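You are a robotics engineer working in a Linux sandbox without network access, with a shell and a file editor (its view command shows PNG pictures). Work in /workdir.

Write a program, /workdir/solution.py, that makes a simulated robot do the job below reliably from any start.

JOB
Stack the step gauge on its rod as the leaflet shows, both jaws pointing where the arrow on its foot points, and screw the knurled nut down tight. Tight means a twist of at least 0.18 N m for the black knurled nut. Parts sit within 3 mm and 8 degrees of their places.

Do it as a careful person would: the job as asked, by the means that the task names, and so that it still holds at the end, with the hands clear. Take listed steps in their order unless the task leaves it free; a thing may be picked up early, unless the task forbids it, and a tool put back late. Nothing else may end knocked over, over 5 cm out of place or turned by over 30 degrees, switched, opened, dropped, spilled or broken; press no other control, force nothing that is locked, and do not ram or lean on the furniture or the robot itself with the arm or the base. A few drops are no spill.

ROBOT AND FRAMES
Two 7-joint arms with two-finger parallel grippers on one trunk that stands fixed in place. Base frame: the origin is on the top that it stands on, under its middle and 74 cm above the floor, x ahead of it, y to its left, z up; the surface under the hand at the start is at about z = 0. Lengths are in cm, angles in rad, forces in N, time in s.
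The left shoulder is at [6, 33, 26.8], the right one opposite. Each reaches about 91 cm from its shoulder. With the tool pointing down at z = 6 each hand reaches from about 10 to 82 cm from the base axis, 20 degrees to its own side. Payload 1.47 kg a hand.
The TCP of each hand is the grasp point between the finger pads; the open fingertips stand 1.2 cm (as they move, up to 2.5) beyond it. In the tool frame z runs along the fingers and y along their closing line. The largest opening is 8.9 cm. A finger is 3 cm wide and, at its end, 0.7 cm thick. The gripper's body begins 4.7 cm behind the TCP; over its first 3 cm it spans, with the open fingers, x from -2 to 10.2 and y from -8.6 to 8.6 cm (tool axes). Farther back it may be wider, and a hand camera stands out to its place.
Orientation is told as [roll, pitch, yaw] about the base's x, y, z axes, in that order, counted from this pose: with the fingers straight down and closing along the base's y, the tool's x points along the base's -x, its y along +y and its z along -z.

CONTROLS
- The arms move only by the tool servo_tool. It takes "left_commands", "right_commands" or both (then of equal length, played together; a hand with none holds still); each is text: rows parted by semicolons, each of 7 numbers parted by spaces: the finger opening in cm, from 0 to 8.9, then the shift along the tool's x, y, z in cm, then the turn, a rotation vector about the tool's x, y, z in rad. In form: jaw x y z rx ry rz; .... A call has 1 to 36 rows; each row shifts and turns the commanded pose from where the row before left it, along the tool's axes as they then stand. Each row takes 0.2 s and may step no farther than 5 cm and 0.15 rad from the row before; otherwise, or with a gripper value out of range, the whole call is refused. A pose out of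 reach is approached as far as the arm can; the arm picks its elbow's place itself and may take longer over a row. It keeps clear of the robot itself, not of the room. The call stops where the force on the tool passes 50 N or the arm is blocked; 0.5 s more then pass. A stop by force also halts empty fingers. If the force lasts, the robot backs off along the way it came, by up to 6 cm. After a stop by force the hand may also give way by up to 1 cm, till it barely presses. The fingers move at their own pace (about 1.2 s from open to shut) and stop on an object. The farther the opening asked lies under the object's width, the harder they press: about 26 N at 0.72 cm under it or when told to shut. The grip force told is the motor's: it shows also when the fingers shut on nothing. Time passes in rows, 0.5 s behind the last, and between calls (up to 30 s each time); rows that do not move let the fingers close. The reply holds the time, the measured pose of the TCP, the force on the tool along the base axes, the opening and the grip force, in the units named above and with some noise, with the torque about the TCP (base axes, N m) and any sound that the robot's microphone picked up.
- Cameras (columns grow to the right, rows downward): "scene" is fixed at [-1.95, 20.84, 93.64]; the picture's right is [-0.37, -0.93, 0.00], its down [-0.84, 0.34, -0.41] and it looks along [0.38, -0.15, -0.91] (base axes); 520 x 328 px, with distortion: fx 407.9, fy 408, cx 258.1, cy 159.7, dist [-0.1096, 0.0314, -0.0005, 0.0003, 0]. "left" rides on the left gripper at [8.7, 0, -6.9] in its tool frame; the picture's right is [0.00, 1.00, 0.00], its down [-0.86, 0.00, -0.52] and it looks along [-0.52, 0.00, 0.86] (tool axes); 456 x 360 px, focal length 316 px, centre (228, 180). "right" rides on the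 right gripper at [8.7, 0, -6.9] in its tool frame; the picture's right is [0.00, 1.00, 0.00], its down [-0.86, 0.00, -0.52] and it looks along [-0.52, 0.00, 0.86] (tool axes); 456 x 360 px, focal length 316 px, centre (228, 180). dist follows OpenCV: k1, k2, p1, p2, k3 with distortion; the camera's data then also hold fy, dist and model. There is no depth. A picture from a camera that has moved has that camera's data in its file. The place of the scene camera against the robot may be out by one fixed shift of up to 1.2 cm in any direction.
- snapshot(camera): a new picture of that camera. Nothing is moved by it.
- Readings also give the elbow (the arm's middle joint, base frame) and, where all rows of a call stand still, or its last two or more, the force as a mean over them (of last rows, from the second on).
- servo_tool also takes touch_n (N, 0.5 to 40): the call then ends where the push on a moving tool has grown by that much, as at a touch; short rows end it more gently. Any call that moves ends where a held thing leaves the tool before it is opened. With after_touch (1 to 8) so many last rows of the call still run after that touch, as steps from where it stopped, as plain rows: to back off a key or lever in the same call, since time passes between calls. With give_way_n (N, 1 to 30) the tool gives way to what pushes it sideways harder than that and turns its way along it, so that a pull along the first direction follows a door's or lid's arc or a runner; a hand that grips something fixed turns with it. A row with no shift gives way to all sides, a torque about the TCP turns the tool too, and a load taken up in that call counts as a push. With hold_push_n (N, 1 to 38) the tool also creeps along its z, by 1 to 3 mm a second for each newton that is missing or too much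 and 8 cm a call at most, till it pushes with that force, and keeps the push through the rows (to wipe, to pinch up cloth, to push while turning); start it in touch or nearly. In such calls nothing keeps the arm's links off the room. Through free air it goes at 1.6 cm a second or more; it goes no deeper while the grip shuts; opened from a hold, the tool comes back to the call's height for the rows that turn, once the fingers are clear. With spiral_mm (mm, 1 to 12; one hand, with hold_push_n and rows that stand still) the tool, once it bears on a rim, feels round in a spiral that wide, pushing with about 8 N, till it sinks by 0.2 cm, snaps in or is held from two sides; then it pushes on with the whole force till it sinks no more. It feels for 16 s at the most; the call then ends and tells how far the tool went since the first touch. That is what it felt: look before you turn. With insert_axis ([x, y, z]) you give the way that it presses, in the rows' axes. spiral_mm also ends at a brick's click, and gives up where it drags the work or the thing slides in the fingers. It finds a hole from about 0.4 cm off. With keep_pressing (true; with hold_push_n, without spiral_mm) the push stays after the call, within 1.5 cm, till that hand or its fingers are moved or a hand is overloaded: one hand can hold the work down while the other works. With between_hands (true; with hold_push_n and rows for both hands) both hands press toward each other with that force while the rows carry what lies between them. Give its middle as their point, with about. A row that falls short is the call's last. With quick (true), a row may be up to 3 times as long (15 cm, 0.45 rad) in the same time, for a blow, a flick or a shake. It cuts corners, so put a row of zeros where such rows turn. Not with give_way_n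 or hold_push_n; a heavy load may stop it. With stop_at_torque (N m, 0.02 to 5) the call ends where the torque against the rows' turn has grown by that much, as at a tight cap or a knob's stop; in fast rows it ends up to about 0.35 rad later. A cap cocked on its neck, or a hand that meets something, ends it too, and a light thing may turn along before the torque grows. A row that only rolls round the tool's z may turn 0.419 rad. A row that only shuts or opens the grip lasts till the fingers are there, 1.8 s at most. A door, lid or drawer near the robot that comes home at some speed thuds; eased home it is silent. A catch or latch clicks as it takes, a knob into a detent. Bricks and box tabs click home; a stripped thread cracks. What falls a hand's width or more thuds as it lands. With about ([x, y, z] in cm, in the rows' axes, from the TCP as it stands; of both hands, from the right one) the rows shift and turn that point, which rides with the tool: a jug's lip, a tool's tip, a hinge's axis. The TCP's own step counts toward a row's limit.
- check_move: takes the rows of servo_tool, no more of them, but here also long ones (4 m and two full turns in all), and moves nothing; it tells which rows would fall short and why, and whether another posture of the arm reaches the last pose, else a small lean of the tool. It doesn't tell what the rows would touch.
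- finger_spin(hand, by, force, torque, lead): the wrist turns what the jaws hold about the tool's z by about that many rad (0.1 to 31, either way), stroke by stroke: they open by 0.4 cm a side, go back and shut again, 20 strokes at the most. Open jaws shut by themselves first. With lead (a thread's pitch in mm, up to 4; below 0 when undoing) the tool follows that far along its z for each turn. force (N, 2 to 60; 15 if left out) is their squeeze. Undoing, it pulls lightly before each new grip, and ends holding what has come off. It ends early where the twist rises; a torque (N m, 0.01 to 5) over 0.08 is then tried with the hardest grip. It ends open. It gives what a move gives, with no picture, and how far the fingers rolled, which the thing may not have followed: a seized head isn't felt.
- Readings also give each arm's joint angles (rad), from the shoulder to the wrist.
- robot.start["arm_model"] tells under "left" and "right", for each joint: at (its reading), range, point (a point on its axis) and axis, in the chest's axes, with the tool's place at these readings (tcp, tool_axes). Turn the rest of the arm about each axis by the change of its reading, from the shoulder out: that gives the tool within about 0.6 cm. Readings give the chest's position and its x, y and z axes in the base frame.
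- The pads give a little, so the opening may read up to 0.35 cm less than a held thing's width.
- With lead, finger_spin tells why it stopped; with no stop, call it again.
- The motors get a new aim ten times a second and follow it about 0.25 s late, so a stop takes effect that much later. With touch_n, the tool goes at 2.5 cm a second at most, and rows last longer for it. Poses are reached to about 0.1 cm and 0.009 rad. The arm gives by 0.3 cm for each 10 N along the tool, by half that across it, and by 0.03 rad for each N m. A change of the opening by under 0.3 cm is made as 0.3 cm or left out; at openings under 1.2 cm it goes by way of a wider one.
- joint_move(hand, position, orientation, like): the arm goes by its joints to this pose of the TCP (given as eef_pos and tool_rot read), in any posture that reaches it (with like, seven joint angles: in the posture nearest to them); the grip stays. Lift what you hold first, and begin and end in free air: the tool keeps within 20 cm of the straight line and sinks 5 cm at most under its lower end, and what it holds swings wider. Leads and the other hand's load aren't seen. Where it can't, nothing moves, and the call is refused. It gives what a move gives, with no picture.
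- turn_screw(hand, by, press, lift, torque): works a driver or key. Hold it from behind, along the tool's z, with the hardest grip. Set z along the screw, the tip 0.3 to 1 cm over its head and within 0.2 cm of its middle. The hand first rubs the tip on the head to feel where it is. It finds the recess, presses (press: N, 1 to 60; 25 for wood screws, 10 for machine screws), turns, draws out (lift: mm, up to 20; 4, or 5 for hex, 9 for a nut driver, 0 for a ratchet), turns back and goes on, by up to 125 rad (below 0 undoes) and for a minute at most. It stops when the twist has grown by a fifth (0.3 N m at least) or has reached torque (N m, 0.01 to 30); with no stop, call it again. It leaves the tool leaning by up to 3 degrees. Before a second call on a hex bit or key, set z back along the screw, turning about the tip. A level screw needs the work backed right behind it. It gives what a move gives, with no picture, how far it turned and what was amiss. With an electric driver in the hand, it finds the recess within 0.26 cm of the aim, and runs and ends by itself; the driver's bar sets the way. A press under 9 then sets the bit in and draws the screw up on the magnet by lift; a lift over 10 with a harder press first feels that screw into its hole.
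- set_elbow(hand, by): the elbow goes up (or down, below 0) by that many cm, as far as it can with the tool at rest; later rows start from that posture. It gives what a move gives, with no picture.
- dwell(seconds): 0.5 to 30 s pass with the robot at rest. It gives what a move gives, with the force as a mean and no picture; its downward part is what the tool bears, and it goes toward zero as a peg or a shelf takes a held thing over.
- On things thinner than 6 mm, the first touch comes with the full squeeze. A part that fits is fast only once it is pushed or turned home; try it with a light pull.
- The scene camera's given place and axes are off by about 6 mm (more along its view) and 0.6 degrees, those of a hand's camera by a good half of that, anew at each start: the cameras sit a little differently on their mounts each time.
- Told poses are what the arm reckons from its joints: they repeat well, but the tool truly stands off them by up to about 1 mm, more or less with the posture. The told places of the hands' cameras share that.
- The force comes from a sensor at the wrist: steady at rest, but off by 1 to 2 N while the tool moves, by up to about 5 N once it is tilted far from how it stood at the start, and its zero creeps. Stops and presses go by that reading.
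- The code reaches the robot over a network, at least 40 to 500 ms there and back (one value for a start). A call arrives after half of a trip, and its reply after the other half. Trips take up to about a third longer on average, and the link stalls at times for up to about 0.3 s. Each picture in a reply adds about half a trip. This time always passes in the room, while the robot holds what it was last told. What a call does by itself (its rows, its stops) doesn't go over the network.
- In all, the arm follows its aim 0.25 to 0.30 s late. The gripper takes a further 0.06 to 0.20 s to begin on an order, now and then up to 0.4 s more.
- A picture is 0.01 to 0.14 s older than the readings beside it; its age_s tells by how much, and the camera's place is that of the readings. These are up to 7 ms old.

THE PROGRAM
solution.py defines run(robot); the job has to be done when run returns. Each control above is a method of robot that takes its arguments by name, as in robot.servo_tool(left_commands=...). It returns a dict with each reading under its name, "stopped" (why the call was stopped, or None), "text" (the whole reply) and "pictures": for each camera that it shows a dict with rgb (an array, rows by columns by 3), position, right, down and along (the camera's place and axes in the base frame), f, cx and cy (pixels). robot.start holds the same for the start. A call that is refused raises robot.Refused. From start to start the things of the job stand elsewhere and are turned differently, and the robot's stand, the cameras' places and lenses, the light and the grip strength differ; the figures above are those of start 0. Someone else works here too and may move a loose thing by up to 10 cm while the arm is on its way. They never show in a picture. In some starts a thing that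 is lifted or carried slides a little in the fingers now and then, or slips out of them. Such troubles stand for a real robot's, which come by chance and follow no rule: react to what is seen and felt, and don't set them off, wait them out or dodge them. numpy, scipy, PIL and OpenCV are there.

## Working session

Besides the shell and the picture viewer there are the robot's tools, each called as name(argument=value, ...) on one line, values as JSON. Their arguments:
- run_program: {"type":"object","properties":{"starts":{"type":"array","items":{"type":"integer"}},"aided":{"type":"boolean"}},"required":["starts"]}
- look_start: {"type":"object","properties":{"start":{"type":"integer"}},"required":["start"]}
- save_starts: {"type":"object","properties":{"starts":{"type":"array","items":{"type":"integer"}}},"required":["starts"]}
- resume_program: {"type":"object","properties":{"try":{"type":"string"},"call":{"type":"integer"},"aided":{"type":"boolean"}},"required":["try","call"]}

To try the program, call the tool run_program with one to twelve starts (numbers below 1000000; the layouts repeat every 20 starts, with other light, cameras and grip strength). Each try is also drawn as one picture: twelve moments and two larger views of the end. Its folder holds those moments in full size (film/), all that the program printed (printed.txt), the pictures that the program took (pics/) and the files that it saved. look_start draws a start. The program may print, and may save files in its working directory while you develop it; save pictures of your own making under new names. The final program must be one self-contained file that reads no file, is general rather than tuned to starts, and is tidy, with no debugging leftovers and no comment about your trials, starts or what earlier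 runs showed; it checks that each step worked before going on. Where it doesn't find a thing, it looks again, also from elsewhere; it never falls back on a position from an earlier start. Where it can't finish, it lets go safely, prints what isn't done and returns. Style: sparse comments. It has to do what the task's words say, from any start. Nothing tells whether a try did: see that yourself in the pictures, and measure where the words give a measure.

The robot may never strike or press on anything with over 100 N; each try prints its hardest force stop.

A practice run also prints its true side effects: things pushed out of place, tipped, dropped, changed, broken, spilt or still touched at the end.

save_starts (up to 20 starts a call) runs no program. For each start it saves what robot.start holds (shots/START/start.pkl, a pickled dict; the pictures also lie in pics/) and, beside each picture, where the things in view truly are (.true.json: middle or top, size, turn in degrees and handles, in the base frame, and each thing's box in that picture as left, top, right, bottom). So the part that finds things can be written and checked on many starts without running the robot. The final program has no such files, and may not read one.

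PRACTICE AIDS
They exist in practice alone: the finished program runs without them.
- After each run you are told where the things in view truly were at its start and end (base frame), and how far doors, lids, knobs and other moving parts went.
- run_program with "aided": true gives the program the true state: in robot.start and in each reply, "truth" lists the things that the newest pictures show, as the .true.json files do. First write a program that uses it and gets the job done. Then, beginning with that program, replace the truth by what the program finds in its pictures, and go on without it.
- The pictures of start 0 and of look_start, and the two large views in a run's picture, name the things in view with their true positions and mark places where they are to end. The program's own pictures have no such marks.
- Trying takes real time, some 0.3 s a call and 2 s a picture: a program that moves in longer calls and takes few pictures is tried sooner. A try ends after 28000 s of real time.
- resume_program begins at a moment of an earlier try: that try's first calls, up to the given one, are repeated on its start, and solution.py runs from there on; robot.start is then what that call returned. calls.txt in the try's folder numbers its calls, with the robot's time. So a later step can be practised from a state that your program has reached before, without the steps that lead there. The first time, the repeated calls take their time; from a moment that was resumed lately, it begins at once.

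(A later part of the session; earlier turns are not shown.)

```bash
cd /workdir && cat src/22_find.py src/30_arm.py
```

```text
# Finding things

def table_grid(xs, ys, z):
    return np.array([(x, y, z) for x in xs for y in ys], float)


def find_fixture(kind, views, xs, ys, yaws):
    """The best place on the table for a large thing, searched on a grid."""
    edges = kind.edges[kind.edges[:, 12] == 0][::2] if kind is FOOT else kind.edges[::1 + len(kind.edges) // 130]
    grid = table_grid(xs, ys, 0)
    scores = np.zeros((len(yaws), len(grid)))
    for view in views:
        maps = view.widened(0.4 * view.scale(grid.mean(0)))
        maps -= maps.mean() + 0.1
        for i, yaw in enumerate(yaws):
            points, _, normal, length = view.trace(edges, turn(Z * yaw), grid.mean(0))
            uv = view.project(points[length > 0] + (grid - grid.mean(0))[:, None])
            inside = ((uv > 0) & (uv < view.size)).all(-1)
            scores[i] += (view.strength(uv, normal[length > 0], maps) * inside) @ length[length > 0]
    tried = []
    for _ in range(8):
        i, j = np.unravel_index(scores.argmax(), scores.shape)
        scores[np.ix_(np.cos(yaws - yaws[i]) > 0.97, np.linalg.norm(grid - grid[j], axis=1) < 2.5)] = -np.inf
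        thing = Thing(kind, Pose(grid[j], turn(Z * yaws[i])))
        fit([thing], views, (8, 6, 4))
        for view in views:
            copy = Thing(kind, thing.pose)
            fit([copy], [view], (5, 3))
            thing.score += evidence(copy, [view])[0] / len(views)
        tried.append(thing)
    return max(tried, key=lambda t: t.score)


def settled(thing, views, cover=Boxes()):
    """The best of the fits that start at and around the thing's pose."""
    tried = [Thing(thing.kind, thing.pose @ Pose(step)) for step in table_grid((0, -0.9, 0.9), (0, -0.9, 0.9), 0)]
    for copy in tried:
        fit([copy], views, (8, 6, 4, 3, 2), cover)
        copy.score, copy.share = evidence(copy, views, cover)
    return max(tried, key=lambda t: t.score)


def find_boards(views, others):
    """The grey board is a square that is bluer than the table, the beige one a redder square."""
    xs, ys = np.arange(4, 62, 0.4), np.arange(-58, 58, 0.4)
    grid, total, count = table_grid(xs, ys, BOARD_TOP), 0.0, 0.0
    for view in views:
        seen = view.shows(grid, solids(others))
        red = sample(view.tone, view.project(grid))[:, 1]
        total, count = total + (red - np.median(red[seen])) * seen, count + seen
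    tint = np.clip(total / np.maximum(count, 1), -1.8, 3.0).reshape(len(xs), -1).astype(np.float32)
    yaws, offsets = rad(np.arange(0, 90, 3)), table_grid(np.arange(-36, 37) * 0.4, np.arange(-36, 37) * 0.4, 0)
    scores = []
    for yaw in yaws:
        reach = np.abs(offsets @ turn(Z * yaw)).max(1).reshape(73, 73)
        inner, outer = reach < 8, (reach >= 8) & (reach < 10)
        scores.append(cv2.filter2D(tint, -1, inner / inner.sum() - outer / outer.sum()).ravel())
    boards = []
    for signed in (-np.array(scores), np.array(scores)):
        i, j = np.unravel_index(signed.argmax(), signed.shape)
        boards.append(Thing(BOARD, Pose(grid[j] * [1, 1, 0], turn(Z * yaws[i]))))
        boards[-1].score = signed[i, j]
    return boards


def unexplained(views, things, grid):
    """For points over the table: how many edges and how much brass no known thing accounts for."""
    boards = [t for t in things if t.kind is BOARD]
    bulk = solids([t for t in things if t.kind is not BOARD]).grown(0.25) + BASES
    total, count = np.zeros((2, len(grid))), np.zeros(len(grid))
    for view in views:
        maps, blind = view.edges.copy(), view.silhouette(bulk + view.fingers.grown(0.2) + view.held.grown(0.3))
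        for board, side in itertools.product(boards, range(4)):
            face = board.pose @ Pose(R=turn(Z * side * np.pi / 2))
            band = view.silhouette(Boxes.spanning([7.6, 8.4, -8.3, 8.3, 0, BOARD_TOP]).at(face))
            ends = view.project(face([[8, -8, 1], [8, 8, 1]]))
            k = bin_of((ends[1] - ends[0])[::-1] * [-1, 1])
            maps[(k + np.arange(-1, 2)) % BINS] *= ~band
        scale = view.scale(grid.mean(0))
        dense = np.array([cv2.GaussianBlur(m ** 2 * ~blind, (0, 0), 0.9 * scale) for m in maps])
        dense = np.sqrt(dense * np.roll(dense, BINS // 2, 0)).sum(0) * scale
        brass = np.float32(12) * ((view.tone[..., 1] > view.table[1] + 7) & ~blind)
        uv = view.project(grid)
        seen = view.shows(grid) & (sample(blind.astype(np.float32), uv) < 0.5)
        total += np.array([sample(dense, uv), sample(cv2.GaussianBlur(brass, (0, 0), 1.3 * scale), uv)]) * seen
        count += seen
    return total / (count + 0.5)


def attitudes(part):
    """Rotations that cover every way the part can lie, about 11 degrees apart."""
    step = 0.2 if part.form != "jaw" else 0.15
    if part.form == "jaw":
        ups = [(p, r) for p in np.arange(-5, 6) * step for r in np.linspace(0, np.pi, 10, endpoint=False)]
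        leans = [turn(Y * p) @ turn(X * r) for p, r in ups]
    else:
        spins = {"block": np.pi / 2, "round": 0.01}[part.form]
        leans = [turn(X * tilt) @ turn(Z * spin) for tilt in np.arange(17 if part.hub else 9) * np.pi / 16
                 for spin in np.linspace(0, spins, max(1, round(np.sin(tilt) * spins / step)), endpoint=False)]
    yaws = turn(np.linspace(0, 2 * np.pi, round(2 * np.pi / step / 4) * 4, endpoint=False)[:, None] * Z)
    return (yaws[:, None] @ np.array(leans)).reshape(-1, 3, 3).astype(np.float32)


ATTITUDES = {part: attitudes(part) for part in STACK}


def guesses(part, spot, views, count):
    """The poses near spot whose edges suit the pictures best: so many level ones, and so many of any lean."""
    cell, play = 0.25, 10
    rotations, edges = ATTITUDES[part], part.edges[::2].astype(np.float32)
    half = int(np.linalg.norm(part.corners - part.middle, axis=1).max() / cell) + 1
    steps = np.array(list(itertools.product(np.arange(-4, 5) * 0.4, np.arange(-4, 5) * 0.4, np.arange(-3, 5) * 0.4)))
    scores = np.zeros((len(rotations), len(steps)), np.float32)
    for view in views:
        sight = unit(view.eye.p - spot)
        right = unit(np.cross(sight, view.eye.R[:, 1]))
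        axes = np.array([right, np.cross(right, sight), sight], np.float32)
        local = axes @ rotations
        u, v = np.moveaxis(np.round(local[:, :2] @ (edges[:, :3] - part.middle).T / cell).astype(int) + half, 1, 0)
        du, dv = np.moveaxis(local[:, :2] @ edges[:, 3:6].T, 1, 0)
        first, second = (local[:, 2] @ edges[:, k:k + 3].T > 0.05 for k in (6, 9))
        length = 2 * edges[:, 13] * np.hypot(du, dv) * np.where(edges[:, 12] > 0, first != second, first | second)
        bins = np.round(np.arctan2(du, -dv) * BINS / np.pi).astype(int) % BINS
        side, seen = 2 * half + 1, length > 0
        template = sparse.csr_matrix((length[seen], ((bins * side + v) * side + u)[seen], np.r_[0, seen.sum(1).cumsum()]),
                                     (len(rotations), BINS * side * side))
        patch = view.patch(spot, axes, cell, half + play)
        windows = np.lib.stride_tricks.sliding_window_view(patch, (2 * play + 1,) * 2, (1, 2))
        shift = np.clip(np.round(steps @ axes[:2].T / cell).astype(int) + play, 0, 2 * play)
        scores += (template @ windows.reshape(BINS * side * side, -1))[:, shift[:, 1] * (2 * play + 1) + shift[:, 0]]
    lowest = (rotations[:, 2] @ (part.corners - part.middle).T).min(1)[:, None] + spot[2] + steps[:, 2]
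    scores[(lowest < -0.6) | (lowest > BOARD_TOP + 0.6)] = -np.inf
    lean = np.abs(rotations[:, 2, 2])
    steady = (lean > 0.99) | (lean < 0.1)
    for allowed in count * [steady] + count * [np.ones_like(steady)]:
        i, j = np.unravel_index(np.where(allowed[:, None], scores, -np.inf).argmax(), scores.shape)
        R = turn(turn_of(rotations[i]))
        yield Thing(part, Pose(spot + steps[j] - R @ part.middle, R), FREE)
        alike = (rotations.reshape(-1, 9) @ (R @ part.symmetries).reshape(-1, 9).T).max(1) > 1 + 2 * np.cos(0.45)
        scores[alike] = -np.inf


def colour_fault(thing, views, cover):
    """How far the colour of a part lies outside the range of its kind."""
    part, rows = thing.kind, []
    ring = np.array([[*c, 0] for c in part.outline[::len(part.outline) // 4]])
    for view in views:
        face = np.sign((view.eye.p - thing.pose.p) @ thing.pose.R[:, 2]) * part.height / 2 * Z
        points = thing.pose(np.r_[0.6 * ring + face, 0.5 * ring])
        seen = view.shows(points, cover)
        if seen.sum() > 3:
            rows.append(np.median(sample(view.tone, view.project(points[seen])), 0)[:2] - view.table[:2])
    tone = np.median(rows, 0) if rows else part.tones.mean(1)
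    return np.abs(tone - np.clip(tone, *part.tones.T)) @ [0.1, 0.7]


def ground(things, point):
    """Height of the board or of the foot's plate under a point, else of the table."""
    tops = {BOARD: BOARD_TOP, FOOT: PLATE_TOP}
    return max((tops[t.kind] for t in things if t.kind in tops and solids([t]).depth(np.array([*point[:2], 0.9])) < 0),
               default=0.0)


def laid_flat(part, R):
    """The rotation nearest to R in which the part lies on a face, or on its rim."""
    up = R[2]
    faces = [Z, -Z] + {"block": [X, -X, Y, -Y], "jaw": [Y, -Y], "round": [unit(up * [1, 1, 0])]}[part.form]
    face = R @ max(faces, key=lambda f: f @ up)
    return turn(unit(np.cross(face, Z)) * np.arccos(min(1.0, face[2]))) @ R


def standing(part, R, middle, height):
    """The pose with this rotation whose middle is over the given one and whose lowest point is at height."""
    return Pose([*(middle - R @ part.middle)[:2], height - (part.corners @ R[2]).min()], R)


def refined(thing, views, others):
    """Fits a part to the pictures, freely and lying flat, and rates it by edges, colour and support."""
    part, cover = thing.kind, hiders(others)
    near, far = Thing(part, thing.pose, FREE), Thing(part, thing.pose, FREE)
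    fit([far], views, np.array([0.6, 0.45, 0.3]) * views[0].scale(thing.middle), cover)
    for start in (near, far):
        fit([start], views, (4, 3, 2, 1.5), cover)
    free = max(near, far, key=lambda t: evidence(t, views, cover)[0])
    options, R = [free], laid_flat(part, free.pose.R)
    flat = Thing(part, standing(part, R, free.middle, ground(others, free.middle)))
    slant = np.linalg.norm(turn_of(R @ free.pose.R.T))
    if slant < 0.3 and abs(flat.middle[2] - free.middle[2]) < 0.6:
        fit([flat], views, (3, 2, 1.5), cover)
        options.append(flat)
    for option in options:
        lowest = option.pose(part.corners)[:, 2].min()
        gap = min(lowest, solids([option]).gaps(solids(others)).min())
        option.score, option.share = evidence(option, views, cover)
        option.score += 0.6 * (option is flat) - 6 * max(0.0, abs(gap) - 0.2)
        option.pose = option.pose.shifted(-lowest * Z * (abs(lowest) < 0.3))
    best = max(options, key=lambda t: t.score)
    if slant < 0.06:
        options[-1].score, options[-1].share, best = best.score, best.share, options[-1]
    best.score -= colour_fault(best, views, cover)
    return best


def best_views(views, spot, others, count=5):
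    cover = hiders([t for t in others if t.kind is not BOARD])
    around = spot + np.array([X, -X, Y, -Y]) + 0.3 * Z
    return sorted((v for v in views if v.shows(around, cover).sum() > 2), key=lambda v: -v.scale(spot))[:count]


def read_spot(spot, kinds, views, others, count=4):
    """For each kind its best pose near spot."""
    return {kind: max((refined(guess, views, others) for guess in guesses(kind, spot, views, count)),
                      key=lambda t: t.score) for kind in kinds}


def find_parts(wanted, views, known, extra_spots=()):
    """Searches the pictures for the wanted parts, and returns those that it finds."""
    grid = table_grid(np.arange(2, 62, 0.4), np.arange(-62, 62, 0.4), BOARD_TOP)
    clutter, brass = unexplained(views, known, grid)
    spots, taken = [], []

    def examine(spot, kinds, least):
        near = best_views(views, spot, known)
        if len(near) > 1:
            options = read_spot(spot, kinds, near, known + taken)
            best = max(options.values(), key=lambda t: t.score)
            if best.score > least and (solids(taken).depth(best.middle) > 0.2):
                spots.append(options)
                taken.append(best)
                beside = solids([best]).depth(grid * [1, 1, 0] + best.middle[2] * Z) < 1.2
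                clutter[beside] = brass[beside] = 0

    for heat, group in ((brass, [k for k in wanted if k is JAW]), (clutter, [k for k in wanted if k is not JAW])):
        for _ in range(len(group) and len(group) + 4 + len(extra_spots)):
            spot = grid[heat.argmax()]
            if heat.max() > 2.0:
                examine(spot, set(group), 1.5)
            heat[np.linalg.norm(grid - spot, axis=1) < 1.6] = 0
    for spot in extra_spots:
        examine(spot, set(wanted), 2.5)
    if not spots:
        return []
    scores = np.array([[max(0.0, s[k].score) if k in s else 0.0 for k in wanted] for s in spots])
    return [spots[i][wanted[j]] for i, j in zip(*linear_sum_assignment(-scores)) if scores[i, j] > 1.5]


# The robot

def fingertip(opening):
    """How far the fingertips stand beyond the TCP."""
    return np.sqrt(5.5 ** 2 - (opening / 2 - 0.9) ** 2) - 2.99


def finger_boxes(opening, wider=0.0):
    """The fingers, with the room that they sweep as they open wider."""
    tip, y, out = fingertip(opening), opening / 2, (opening + wider) / 2
    spans = []
    for side in (1, -1):
        spans += [[-1.55, 1.55, side * y, side * (out + 0.75), tip - 1.0, tip],
                  [-1.55, 1.55, side * y, side * (out + 1.45), tip - 4.0, tip - 1.0],
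                  [-1.6, 1.6, side * (y + 0.1), side * (out + 2.7), tip - 5.6, tip - 4.0],
                  [-1.0, 1.0, side * (y + 0.1), side * max(out + 4.2, 6.0), -8.0, tip - 5.2]]
    return Boxes.spanning(*spans)


def palm_boxes():
    body = Boxes.spanning([-2.4, 2.4, -5.0, 5.0, -6.0, -4.7], [-2.7, 2.7, -5.0, 5.0, -8.0, -6.0],
                          [-3.1, 3.1, -5.0, 5.0, -11.0, -8.0], [-3.8, 3.8, -4.8, 4.8, -18.0, -11.0],
                          [-5.8, -2.5, -1.9, 1.9, -11.8, -8.0])
    camera = Boxes([(9.1, 0, -8.0), (5.8, 0, -10.3)], [CAMERA_AXES, turn(-0.62 * Y)],
                   [(1.8, 1.6, 1.2), (3.4, 0.7, 0.6)])
    return body + camera


PALM = palm_boxes()
LENS_WEIGHT = np.diag([2.0] * 3 + [4700.0] * 3)
TRUNK = Boxes.spanning([-9, 7, -5, 5, 0, 14], [-6, 3, -4, 4, 0, 110])
BASES = TRUNK + Boxes.spanning([-2, 13.2, 26, 40, 0, 2], [-2, 13.2, -40, -26, 0, 2])
TABLE_LAYER = Boxes.spanning([-20, 90, -90, 90, 0, 4.2])


def hand_boxes(opening, wider=0.0):
    return finger_boxes(opening, wider) + PALM


def clearance(boxes, p, R, obstacles, within=2.0):
    """For boxes that ride with each of the poses p, R: the least gap to the obstacles and the table."""
    p, R = np.reshape(p, (-1, 3)), np.reshape(R, (-1, 3, 3))
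    out = []
    for k in range(0, len(p), 500):
        c = boxes.c @ np.swapaxes(R[k:k + 500], 1, 2) + p[k:k + 500, None]
        placed = Boxes(c, R[k:k + 500, None] @ boxes.R, np.tile(boxes.half, (len(c), 1)))
        low = placed.c[:, 2] - (np.abs(placed.R[:, 2]) * placed.half).sum(1)
        out.append(np.minimum(placed.gaps(obstacles, within), low).reshape(len(c), -1).min(1))
    return np.concatenate(out) if out else np.zeros(0)


class Arm:
    """Kinematics of one arm, and what it was last told."""

    def __init__(self, name, start):
        model, chest = start["arm_model"][name], Pose(start["chest position"], np.array(start["chest axes"]).T)
        self.name, self.side = name, 1 if name == "left" else -1
        self.zero = np.array(model["at"])
        self.low, self.high = np.array(model["range"]).T
        self.points, self.axes = chest(model["point"]), unit(np.array(model["axis"]) @ chest.R.T)
        self.tool = chest @ Pose(model["tcp"], turn(turn_of(np.array(model["tool_axes"]).T)))
        self.opening, self.held, self.grasp, self.span, self.rest = 8.9, None, None, 0.0, None
        self.lens, self.lens_weight = np.zeros(6), LENS_WEIGHT
        self.read(start)
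        self.aim = self.pose

    def read(self, reply):
        n = self.name
        self.pose = Pose(reply[n + "_eef_pos"], Rotation.from_euler("xyz", reply[n + "_tool_rot"]).as_matrix() @ TOOL_DOWN)
        self.q = np.array(reply[n + "_joint angles"])
        self.force, self.torque = np.array(reply[n + "_contact_force"]), np.array(reply[n + "_ft_torque"])
        self.width = reply[n + "_grip_width"]

    def forward(self, q):
        R, t, points, axes = np.eye(3), np.zeros(3), [], []
        for p, a, step in zip(self.points, self.axes, turn(self.axes * (q - self.zero)[:, None])):
            points.append(R @ p + t)
            axes.append(R @ a)
            t, R = t + R @ (p - step @ p), R @ step
        return Pose(t, R) @ self.tool, np.array(points), np.array(axes)

    def inverse(self, goal, q, elbow=None, margin=0.08):
        """Joint angles for goal near q; with elbow given, the spare freedom seeks room to the joints' ends."""
        for i in range(60):
            pose, points, axes = self.forward(q)
            error = np.r_[(goal.p - pose.p) / 30, turn_of(goal.R @ pose.R.T)]
            J = np.r_[np.cross(axes, pose.p - points).T / 30, axes.T]
            back = J.T @ np.linalg.inv(J @ J.T + 1e-4 * np.eye(6))
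            step = back @ error
            if elbow is not None and i < 45:
                wish = 0.8 * (np.maximum(self.low + 0.55 - q, 0) - np.maximum(q - self.high + 0.55, 0))
                wish[2] += 0.15 * (elbow - q[2])
                wish[3] -= 0.5 * max(0.0, q[3] - 2.75)
                wish[4] -= 0.05 * q[4]
                step += wish - back @ (J @ wish)
            q = np.clip(q + step / max(1, np.abs(step).max() / 0.4), self.low, self.high)
            if np.abs(step).max() < 1e-3:
                break
        room = np.minimum(q - self.low, self.high - q)
        return q if np.abs(error).max() < 3e-3 and min(room.min(), room[6] / 2) >= margin else None

    def postures(self, goal):
        wrist = goal.p - 22 * goal.R[:, 2] - self.points[0]
        swing = -self.side * heading(wrist)
        for elbow in (0.0, -0.7, 0.7):
            seed = np.array([swing - 0.7 * elbow, -0.4, elbow, 2.3, 0, 1.3, 0])
            twist = turn_of(goal.R @ self.forward(seed)[0].R.T) @ self.forward(seed)[2][6]
            for last in (twist, twist - np.sign(twist) * 2 * np.pi):
                if abs(last) < 4.2:
                    q = self.inverse(goal, np.r_[seed[:6], np.clip(last, -2.8, 2.8)], elbow)
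                    if q is not None:
                        yield q

    def legs(self, start, end):
        """Stops on the joints' way to end, between which the tool keeps near a straight line."""
        p = np.array([self.forward(q)[0].p for q in np.linspace(start, end, 7)])
        if np.linalg.norm(p - np.linspace(p[0], p[-1], 7), axis=1).max() < 10 and p[:, 2].min() > p[::6, 2].min() - 2.5:
            return [end]
        return self.legs(start, (start + end) / 2) + self.legs((start + end) / 2, end)

    def links(self, q):
        """Balls that cover the arm: column and upper arm first, then forearm and wrist."""
        tool, p, a = self.forward(q)
        forearm = p[4] + 20 * a[4] * np.sign(a[4] @ (p[3] - p[4]))
        lines = [(p[0] * [1, 1, 0], p[0], 5, 6.5), (p[0], p[2], 5, 6.5), (p[3], forearm, 4, 6.5),
                 (forearm, p[4], 5, 5.5), (p[4] - 2.5 * a[5], p[4] + 2.5 * a[5], 2, 5.5),
                 (tool.p - 24 * tool.R[:, 2], tool.p - 18 * tool.R[:, 2], 3, 4.8)]
        return (np.concatenate([np.linspace(u, v, n) for u, v, n, _ in lines]),
                np.concatenate([np.full(n, r) for _, _, n, r in lines]))

    @property
    def holding(self):
        return self.held is not None and self.width > self.opening + 0.25

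    def feel_held(self):
        if not self.holding:
            part, self.held = self.held, None
            raise Slipped(f"the {part.name} has slipped out")

    def boxes(self):
        if self.held:
            return hand_boxes(self.span) + self.held.solid.at(self.grasp)
        return hand_boxes(self.width)
```

```bash
cd /workdir && cat src/35_rig.py src/40_plan.py
```

```text
def viewing_pose(target, azimuth, elevation, distance):
    """The tool pose whose camera looks at target."""
    R = turn(Z * azimuth) @ turn(Y * (elevation - rad(58.9))) @ TOOL_DOWN
    return Pose(target - R @ (distance * CAMERA_AXES[:, 2] + CAMERA_AT), R)


class Rig:
    """Moves the arms, keeping them clear of each other and of what is known of the room."""

    def __init__(self, robot, obstacles):
        self.robot, self.obstacles = robot, obstacles
        self.arms = [Arm(name, robot.start) for name in HANDS]
        self.parked = set()

    def other(self, arm):
        return self.arms[arm is self.arms[0]]

    def call(self, control, **arguments):
        reply = getattr(self.robot, control)(**arguments)
        for arm in self.arms:
            arm.read(reply)
        return reply

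    def elbow_room(self, arm, q, boxes, room, other_q):
        """The least gap of links and hand to the rest of the robot; zero if a link comes near the room."""
        balls, radii = arm.links(q)
        if (room.depth(balls[5:]) - radii[5:]).min() < 1.0 or (balls[5:, 2] - radii[5:]).min() < 1.0:
            return 0.0
        other, hand = self.other(arm), boxes.at(arm.forward(q)[0])
        far, far_radii = other.links(other_q)
        far_hand = other.boxes().at(other.forward(other_q)[0])
        gaps = [hand.depth(balls[:9]) - radii[:9], hand.gaps(far_hand + TRUNK, 8), [12 * (3.35 - q[3])],
                np.linalg.norm(balls[-5:, None] - balls[:8], axis=2) - radii[-5:, None] - radii[:8] + 2.5,
                np.linalg.norm(balls[:, None] - far, axis=2) - radii[:, None] - far_radii,
                hand.depth(far) - far_radii, (far_hand + TRUNK).depth(balls[5:]) - radii[5:]]
        return min(np.min(g) for g in gaps)

    def posture(self, arm, goal, boxes, rise=np.zeros(3), need=5.5):
        """Joint angles for goal shifted by rise, from which the tool can go straight to goal."""
        room, other_q = self.obstacles(), self.rest(self.other(arm))[1]
        for q in arm.postures(goal):
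            for share in np.linspace(0, 1, 1 + int(np.ceil(np.linalg.norm(rise) / 7))):
                q = arm.inverse(goal.shifted(share * rise), q)
                if q is None or self.elbow_room(arm, q, boxes, room, other_q) < need:
                    break
            else:
                return q
        return None

    def rest(self, arm):
        goal = Pose([24, arm.side * 60, 36], turn(Z * arm.side * 2.6) @ TOOL_DOWN)
        if arm.rest is None:
            arm.rest = next(arm.postures(goal))
        return goal, arm.rest

    def park(self, arm):
        if arm not in self.parked:
            self.follow(arm, *self.rest(arm))
            self.parked.add(arm)

    def way_clear(self, arm, start, end, room):
        boxes, other_q = arm.boxes(), self.other(arm).q
        way = np.linspace(start, end, 3 + int(np.abs(end - start)[:6].max() / 0.03 + abs(end - start)[6] / 0.12))
        poses = [arm.forward(q)[0] for q in way]
        gaps = clearance(boxes, [t.p for t in poses], [t.R for t in poses], room, 3.0)
        if gaps.min() < min(2.5, gaps[0] - 0.2, gaps[-1] - 0.2):
            return False
        first, *between, last = [self.elbow_room(arm, q, boxes, room, other_q) for q in (start, *way[2:-1:4], end)]
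        return min(between, default=9) > min(3.0, first - 0.5, last - 0.5)

    def follow(self, arm, goal, q):
        """Goes by the joints to goal; a long way leads up, across and down."""
        room = self.obstacles()

        def above(joints, height):
            pose = arm.forward(joints)[0]
            raised = arm.inverse(pose.shifted(Z * max(0.0, height - pose.p[2])), joints, margin=0)
            return joints if raised is None else raised

        def routes():
            if np.linalg.norm(goal.p - arm.pose.p) < 15 and np.abs(q - arm.q)[:6].max() < 0.6:
                yield [q]
            for height in (23, 29, 37, 19):
                yield [above(arm.q, height), above(q, height), q]
            yield [above(arm.q, 30), self.rest(arm)[1], above(q, 30), q]

        for route in routes():
            ways = [(a, b) for a, b in zip([arm.q] + route, route) if np.abs(b - a).max() > 0.01]
            if all(self.way_clear(arm, a, b, room) for a, b in ways):
                return self.run_route(arm, [arm.q] + ([stop for a, b in ways for stop in arm.legs(a, b)] or [q]), goal)
        raise Unreachable(f"no free way for the {arm.name} arm")

    def run_route(self, arm, stops, goal):
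        """Where the robot refuses a joint move, the tool is led along the rest of the same path."""
        try:
            while len(stops) > 1:
                self.jump(arm, goal if len(stops) == 2 else arm.forward(stops[1])[0], stops[1])
                stops = stops[1:]
        except self.robot.Refused:
            way = [q for a, b in zip(stops, stops[1:]) for q in np.linspace(a, b, 2 + int(np.abs(b - a).max() / 0.3))[1:]]
            for pose in [arm.forward(q)[0] for q in way[:-1]] + [goal]:
                if not self.slide(arm, pose, 3):
                    raise Unreachable(f"the {arm.name} arm fell short") from None

    def jump(self, arm, goal, q):
        angles = Rotation.from_matrix(goal.R @ TOOL_DOWN).as_euler("xyz")
        reply = self.call("joint_move", hand=arm.name, position=goal.p.tolist(), orientation=angles.tolist(), like=q.tolist())
        self.parked.discard(arm)
        arm.aim = goal
        if reply["stopped"] or np.linalg.norm(arm.pose.p - goal.p) > 0.6:
            arm.aim = arm.pose
            raise Trouble(f"the {arm.name} arm was stopped on its way: {reply['stopped']}")

    def travel(self, arm, goal, q):
        self.park(self.other(arm))
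        self.follow(arm, goal, q)

    def rows(self, arm, goal, step):
        shift, twist = goal.p - arm.aim.p, turn_of(arm.aim.R.T @ goal.R)
        n = int(np.clip(np.ceil(max(np.linalg.norm(shift) / step, np.linalg.norm(twist) / 0.1)), 1, 36))
        rows = [[arm.opening, *((arm.aim.R @ turn(twist * i / n)).T @ shift / n), *(twist / n)] for i in range(n)]
        return {arm.name + "_commands": "; ".join(" ".join(f"{v:.5f}" for v in row) for row in rows)}

    def slide(self, arm, goal, step=1.5, **options):
        """Moves the tool straight to goal; tells whether it got there."""
        self.parked.discard(arm)
        reply = self.call("servo_tool", **self.rows(arm, goal, step), **options)
        miss = goal.inverse() @ arm.pose
        arrived = not reply["stopped"] and np.linalg.norm(miss.p) < 0.6 and np.linalg.norm(turn_of(miss.R)) < 0.08
        arm.aim = goal if arrived else arm.pose
        return arrived

    def press(self, arm, goal):
        """Moves the tool a short way and returns the force at rest there."""
        self.call("servo_tool", **self.rows(arm, goal, 0.3))
        arm.aim = goal
        return arm.force

    def grip(self, arm, opening):
        arm.opening = float(np.clip(opening, 0, 8.9))
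        self.slide(arm, arm.aim)

    def picture(self, arm):
        return View(self.robot.snapshot(camera=arm.name)["pictures"][arm.name], arm)

    def look(self, arms, target, azimuth, elevation, distance, cover=Boxes()):
        """A picture of target from about the given side, or None if no hand can get there."""
        room, tries = self.obstacles(), 0
        changes = itertools.product((0, 0.25, -0.25, 0.5, -0.5, 0.8, -0.8), (0, 0.2, 0.4), (0, 4, 9), arms)
        for swing, steeper, farther, arm in sorted(changes, key=lambda c: abs(c[0]) + 1.5 * c[1] + 0.08 * c[2]
                                                   + 0.7 * arms.index(c[3])):
            goal, boxes = viewing_pose(target, azimuth + swing, elevation + steeper, distance + farther), arm.boxes()
            if elevation + steeper > 1.6 or clearance(boxes, goal.p, goal.R, room + TABLE_LAYER)[0] < 1.5:
                continue
            q = None if cover.hide(goal(CAMERA_AT), target[None])[0] else self.posture(arm, goal, boxes)
            if q is not None and tries < 4:
                try:
                    self.travel(arm, goal, q)
                    return self.picture(arm)
                except Unreachable:
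                    tries += 1
        return None


# Choosing grips. A grip is the pose of the tool in the part's frame.

LEAST_GAP = 0.14
RELEASE = 0.8
PICK_RISE = 6.0
ROD_RISE = 2.5


def pitch(R):
    """The lean of the tool about its closing line, above zero with the camera on the upper side."""
    return np.arctan2(R[..., 2, 0], -R[..., 2, 2])


def lean_cost(lean):
    return np.where(lean > 0, 0.6, 1.6) * lean ** 2


def pinches(part, up):
    """Ways to close on a part: line, width, and the middle and half sides of the patch that the pads may bear on."""
    top, zero = part.height / 2, np.zeros(3)
    if part.form == "block":
        return [(X, 2.4, zero, top * Z, 1.2 * Y), (Y, 2.4, zero, top * Z, 1.2 * X),
                (Z, part.height, zero, 1.2 * X, 1.2 * Y)]
    if part.form == "jaw":
        return [(Y, 2.4, -X, top * Z, 2.2 * X), (X, 6.4, -2 * X, top * Z, 0.6 * Y), (Z, 1.0, -1.6 * X, Y, 2.8 * X)]
    level = turn(Z * (heading(up) + np.pi / 2))
    return [(level @ turn(Z * a) @ X, 2 * part.outline[0, 0], part.hub / 2 * Z, (top - part.hub / 2) * Z, zero)
            for a in np.arange(8) * np.pi / 8] + [(Z, part.height, zero, 0.65 * level @ Y, 0.65 * level @ X)]


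def closing_lines(line, up, askew):
    """The pinch's own line; or level ones near it, to which the closing fingers turn the part."""
    if abs(line @ up) > (0.8 if askew else 0.6):
        return []
    level = unit(line - up * (line @ up))
    lines = [turn(up * a) @ level for a in rad([0, 7, -7, 14, -14])] if askew else [line]
    return lines + [-y for y in lines]


def crowding(span, p, R, room, least=LEAST_GAP, ample=0.7):
    """Cost of the hand's nearness to things at these poses, infinite where it does not fit."""
    cost = np.full(len(p), np.inf)
    for w in np.unique(span):
        i = np.flatnonzero(span == w)
        i = i[clearance(hand_boxes(w, RELEASE), p[i], R[i], room, 0.2) > least]
        cost[i] = 3 * (ample - clearance(hand_boxes(w, RELEASE + 0.3), p[i] + 0.55 * Z, R[i], room, ample))
    return cost


class Grips:
    """Many grips on one part: tool poses, the part's width in them, the span that it needs before, and costs."""

    def __init__(self, part, p, R, width, span, cost):
        self.part = part
        self.p, self.R, self.width, self.span, self.cost = map(np.array, (p, R, width, span, cost))

    def __getitem__(self, i):
        return Grips(self.part, self.p[i], self.R[i], self.width[i], self.span[i], self.cost[i])


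def grips_on(thing, room, step, askew, spared):
    """All grips with which a hand fits round the part where it lies, opened less than usual by spared."""
    part, up = thing.kind, thing.pose.R[2]
    floor, rows = (part.corners @ up).min(), []
    grid = np.array(list(itertools.product(np.linspace(-0.9, 0.9, 10), np.linspace(-0.92, 0.92, 8))))
    sideways, heights = np.array(list(itertools.product(np.arange(-3.3, 3.31, step), (0.2, 0.4, 0.7, 1, 1.4, 1.8, 2.3)))).T
    for line, width, middle, u, v in pinches(part, up):
        area = 4 * np.linalg.norm(u) * (np.linalg.norm(v) or 0.8)
        patches = middle + grid @ [u, v] + np.array([line, -line])[:, None] * width / 2
        for y in closing_lines(line, up, askew):
            span = (round(max(width, np.ptp(patches @ y)), 1) if askew else width) - spared
            rising = unit(up - y * (y @ up))
            bulge = np.zeros(3) if v.any() else 0.3 * np.cross(y, Z)
            for z in turn(rad(np.arange(0, 360, 10))[:, None] * y) @ (up if askew else unit(u)):
                x = np.cross(y, z)
                lean = np.arctan2(x @ up, -z @ up)
                if not (abs(lean) < rad(25) if askew else rad(-36) < lean < rad(66)):
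                    continue
                tip = middle + sideways[:, None] * np.cross(y, rising)
                wanted = floor + heights + 1.55 * abs(x @ up) + width / 2 * abs(y @ up)
                tip = tip + ((wanted - tip @ up) / (rising @ up))[:, None] * rising
                across, along = ((patches @ axis)[:, None] - (tip @ axis)[:, None] for axis in (x, z))
                inside = (np.abs(across) < 1.45 - abs(bulge @ x)) & (along < -0.1 - abs(bulge @ z)) & (along > -3.6)
                hold = area * inside.mean(2).min(0)
                bearing = inside[0] @ (patches.mean(0)) / np.maximum(inside[0].sum(1), 1)[:, None]
                cost = 1.5 / np.maximum(hold, 0.1) + 0.3 * np.linalg.norm(bearing - 0.85 * part.middle, axis=1)
                cost += 0.15 * np.abs((middle - tip) @ x) + lean_cost(lean) + 4 * abs(y @ up)
                cost += 5 * np.linalg.norm(np.cross(y, line)) + 1.5 * (width > 5)
                rows += [(tip[i] - fingertip(width) * z, np.c_[x, y, z], width, span, cost[i])
                         for i in np.flatnonzero(hold > 0.55)]
    if not rows:
        return None
    grips = Grips(part, *zip(*rows))
    grips.cost += crowding(grips.span, thing.pose(grips.p), thing.pose.R @ grips.R, room)
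    return grips[np.isfinite(grips.cost)]


def mountings(grips, seat, room, least):
    """Cost, grip and tool pose for each way to bring the part to its seat on the rod."""
    part = grips.part
    turns = seat.R @ part.symmetries[::2 if part.form == "round" else 1]
    i, k = np.mgrid[:len(grips.p), :len(turns)].reshape(2, -1)
    p, R = seat.p + (turns[k] @ grips.p[i, :, None])[..., 0], turns[k] @ grips.R[i]
    cost = grips.cost[i] + pitch(R) ** 2
    usable = (np.abs(R[:, 2, 1]) < 0.05) & (np.abs(pitch(R)) < rad(38)) & (grips.width[i] < 3)
    best = np.flatnonzero(usable)[np.argsort(cost[usable])][:8000]
    cost = cost[best] + crowding(grips.width[i[best]], p[best], R[best], room, least, 0.35)
    return [(c, i[j], Pose(p[j], R[j])) for c, j in zip(cost, best) if np.isfinite(c)]


def layings(grips, loosely=False):
    """Cost, grip, tool pose and lie for each way to set the part down at the origin.

    The lie is 0 for upright, 1 for on its side and 2 for upside down. Set down aslant, a part tips onto its face."""
    part, options = grips.part, []
    for lean, width in itertools.product(rad(np.arange(-30, 61, 10)), np.unique(grips.width)):
        R, i = TOOL_DOWN @ turn(lean * Y), np.flatnonzero(grips.width == width)
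        lying = R @ np.swapaxes(grips.R[i], 1, 2)
        up = lying[:, 2]
        tilt = np.arccos(np.clip(up[:, 2] if part.hub else np.abs(up[:, 2]), -1, 1))
        lie = np.where(tilt < part.topple, 0, np.maximum(1, np.round(tilt / (np.pi / 2))))
        flank = {"block": np.abs(up[:, :2]).max(1), "jaw": np.abs(up[:, 1]), "round": np.sin(tilt)}[part.form]
        slant = np.where(lie == 1, np.arccos(np.minimum(flank, 1)), np.abs(tilt - lie * np.pi / 2))
        p = (lying @ (grips.p[i] - part.middle)[..., None])[..., 0]
        p[:, 2] -= (up @ (part.corners - part.middle).T).min(1)
        drop = np.maximum(0.2 + 20 - clearance(hand_boxes(width, RELEASE), 20 * Z, R, Boxes(), 30)[0] - p[:, 2], 0)
        cost = grips.cost[i] + lean_cost(lean) + np.where(lie == 0, 3, 9) * slant + 4 * drop
        usable = loosely | np.where(lie == 0, drop < 0.9, (drop < 0.2 + part.hub * 2) & (slant < 0.1 + part.hub / 2))
        options += [(cost[j], i[j], Pose(p[j] + drop[j] * Z, R), lie[j]) for j in np.flatnonzero(usable)]
    return options


def free_spots(near, arm, things, count=3):
    """Roomy places on the table or on a board for setting a part down."""
    grid = table_grid(np.arange(18, 56, 1.5), np.arange(-54, 55, 1.5), 0)
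    boards = solids([t for t in things if t.kind is BOARD])
    on_board = boards.grown([-3.5, -3.5, 0]).depth(grid + Z) < 0
    low = solids([t for t in things if isinstance(t.kind, Part)]).depth(grid + Z)
    high = (solids([t for t in things if t.kind in (FOOT, LEAFLET, BENCH)]) + BASES).depth(grid + Z)
    free = np.minimum(np.minimum(low, 0.7 * high), np.where(on_board, 9, boards.depth(grid + Z) + 1))
    reach = np.linalg.norm(grid[:, :2] - arm.points[0, :2], axis=1)
    merit = np.minimum(free, 8) - 0.05 * np.linalg.norm(grid - near, axis=1) - 0.3 * np.abs(reach - np.clip(reach, 38, 50))
    for _ in range(count):
        best = merit.argmax()
        yield grid[best] + BOARD_TOP * on_board[best] * Z
        merit[np.linalg.norm(grid - grid[best], axis=1) < 12] = -np.inf


def rise_of(tool):
    """The way up from a grip, in the plane of the pads."""
    return PICK_RISE * unit(Z - tool.R[:, 1] * tool.R[2, 1])


def way_out_gap(boxes, tool, room):
    p = tool.p + np.linspace(0, 1, 9)[:, None] * rise_of(tool)
    return clearance(boxes, p, [tool.R] * len(p), room, 1.0).min()


class Target:
    """A tool pose for picking or placing, with the way up from it and the joint angles up there."""

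    def __init__(self, arm, tool, rise, q, mounts=False):
        self.arm, self.tool, self.rise, self.q, self.mounts = arm, tool, rise, q, mounts


class Planner:
    """Finds grips and places for one part among the other things; seat is its place on the rod."""

    def __init__(self, rig, part, others, seat, worst_lie=2):
        self.rig, self.part, self.others, self.seat, self.worst_lie = rig, part, others, seat, worst_lie
        self.room, self.postures, self.spots = solids(others) + BASES, {}, {}

    def target(self, arm, tool, boxes, rise, need, mounts=False):
        key = (arm, need, *np.round(tool.R.ravel() * 4), *np.round(tool.p / 5))
        if self.postures.get(key, True) is not None:
            self.postures[key] = self.rig.posture(arm, tool, boxes, rise, need)
        return None if self.postures[key] is None else Target(arm, tool, rise, self.postures[key], mounts)

    def options(self, grips, arms, least, loosely=False):
        """Grips with a use for them, the best first: onto the rod, else to a free place and nearer to upright."""
        uses = [(cost + 3 + 6 * lie + 20 * (lie > self.worst_lie), i, tool, False)
                for cost, i, tool, lie in layings(grips, loosely)]
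        uses += [] if loosely else [(*m, True) for m in mountings(grips, self.seat, self.room, least)]
        hands = [(0.7 * rank + extra, arm, need) for rank, arm in enumerate(arms) for extra, need in ((0, 5.5), (2.5, 2.0))]
        for k in np.argsort(np.array([u[0] for u in uses])[:, None] + [h[0] for h in hands], axis=None):
            yield *uses[k // len(hands)][1:], *hands[k % len(hands)][1:]

    def place(self, grip, tool, mounts, arm, need, near):
        boxes = hand_boxes(grip.width, RELEASE) + self.part.solid.at(Pose(grip.p, grip.R).inverse())
        if mounts:
            return self.target(arm, tool, boxes, Z * (ROD_TOP + ROD_RISE + self.part.height / 2 - self.seat.p[2]), need, True)
        if arm not in self.spots:
            self.spots[arm] = list(free_spots(near.p, arm, self.others))
        yaws = heading(near.R[:, 1]) - np.pi / 2 + rad([0, 30, -30, 60, -60, 90, -90, 120, -120, 150, -150, 180])
        tools = [Pose(spot, turn(Z * yaw)) @ tool for spot in self.spots[arm] for yaw in yaws]
        gaps = clearance(boxes, [t.p + 0.8 * Z for t in tools], [t.R for t in tools], self.room)
        targets = (self.target(arm, t, boxes, PICK_RISE * Z, need) for t, gap in zip(tools, gaps) if gap > 0.7)
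        return next(filter(None, targets), None)

    def picks(self, thing, offered):
        """Grips that the robot can reach and use, each with its target, unlike those offered before."""
        arms = sorted(self.rig.arms, key=lambda arm: arm.side * (self.seat.p[1] - thing.pose.p[1]))
        for step, askew, spared in ((0.3, False, 0), (0.1, False, 0), (0.1, True, 0), (0.1, False, 0.35), (0.1, True, 0.35)):
            grips = grips_on(thing, self.room, step, askew, spared)
            for i, tool, mounts, arm, need in self.options(grips, arms, LEAST_GAP, askew) if grips else ():
                grip = grips[i]
                pick = thing.pose @ Pose(grip.p, grip.R)
                key = (arm, *np.round(pick.R.ravel() * 2), *np.round(pick.p / 3))
                if key in offered:
                    continue
                target = self.target(arm, pick, hand_boxes(grip.span, 1.5), rise_of(pick), need)
                if (target and way_out_gap(hand_boxes(grip.span, RELEASE), pick, self.room) > LEAST_GAP
                        and self.place(grip, tool, mounts, arm, need, pick)):
                    offered.add(key)
                    yield grip, target

    def places(self, arm, may_mount):
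        """Targets for the part as it sits in the hand."""
        grip = arm.grasp.inverse()
        grips = Grips(self.part, [grip.p], [grip.R], [arm.span], [arm.span], [0.0])
        for loosely in (False, True):
            for _, tool, mounts, _, need in self.options(grips, [arm], 0.02, loosely):
                target = (may_mount or not mounts) and self.place(grips[0], tool, mounts, arm, need, arm.pose)
                if target:
                    yield target
```

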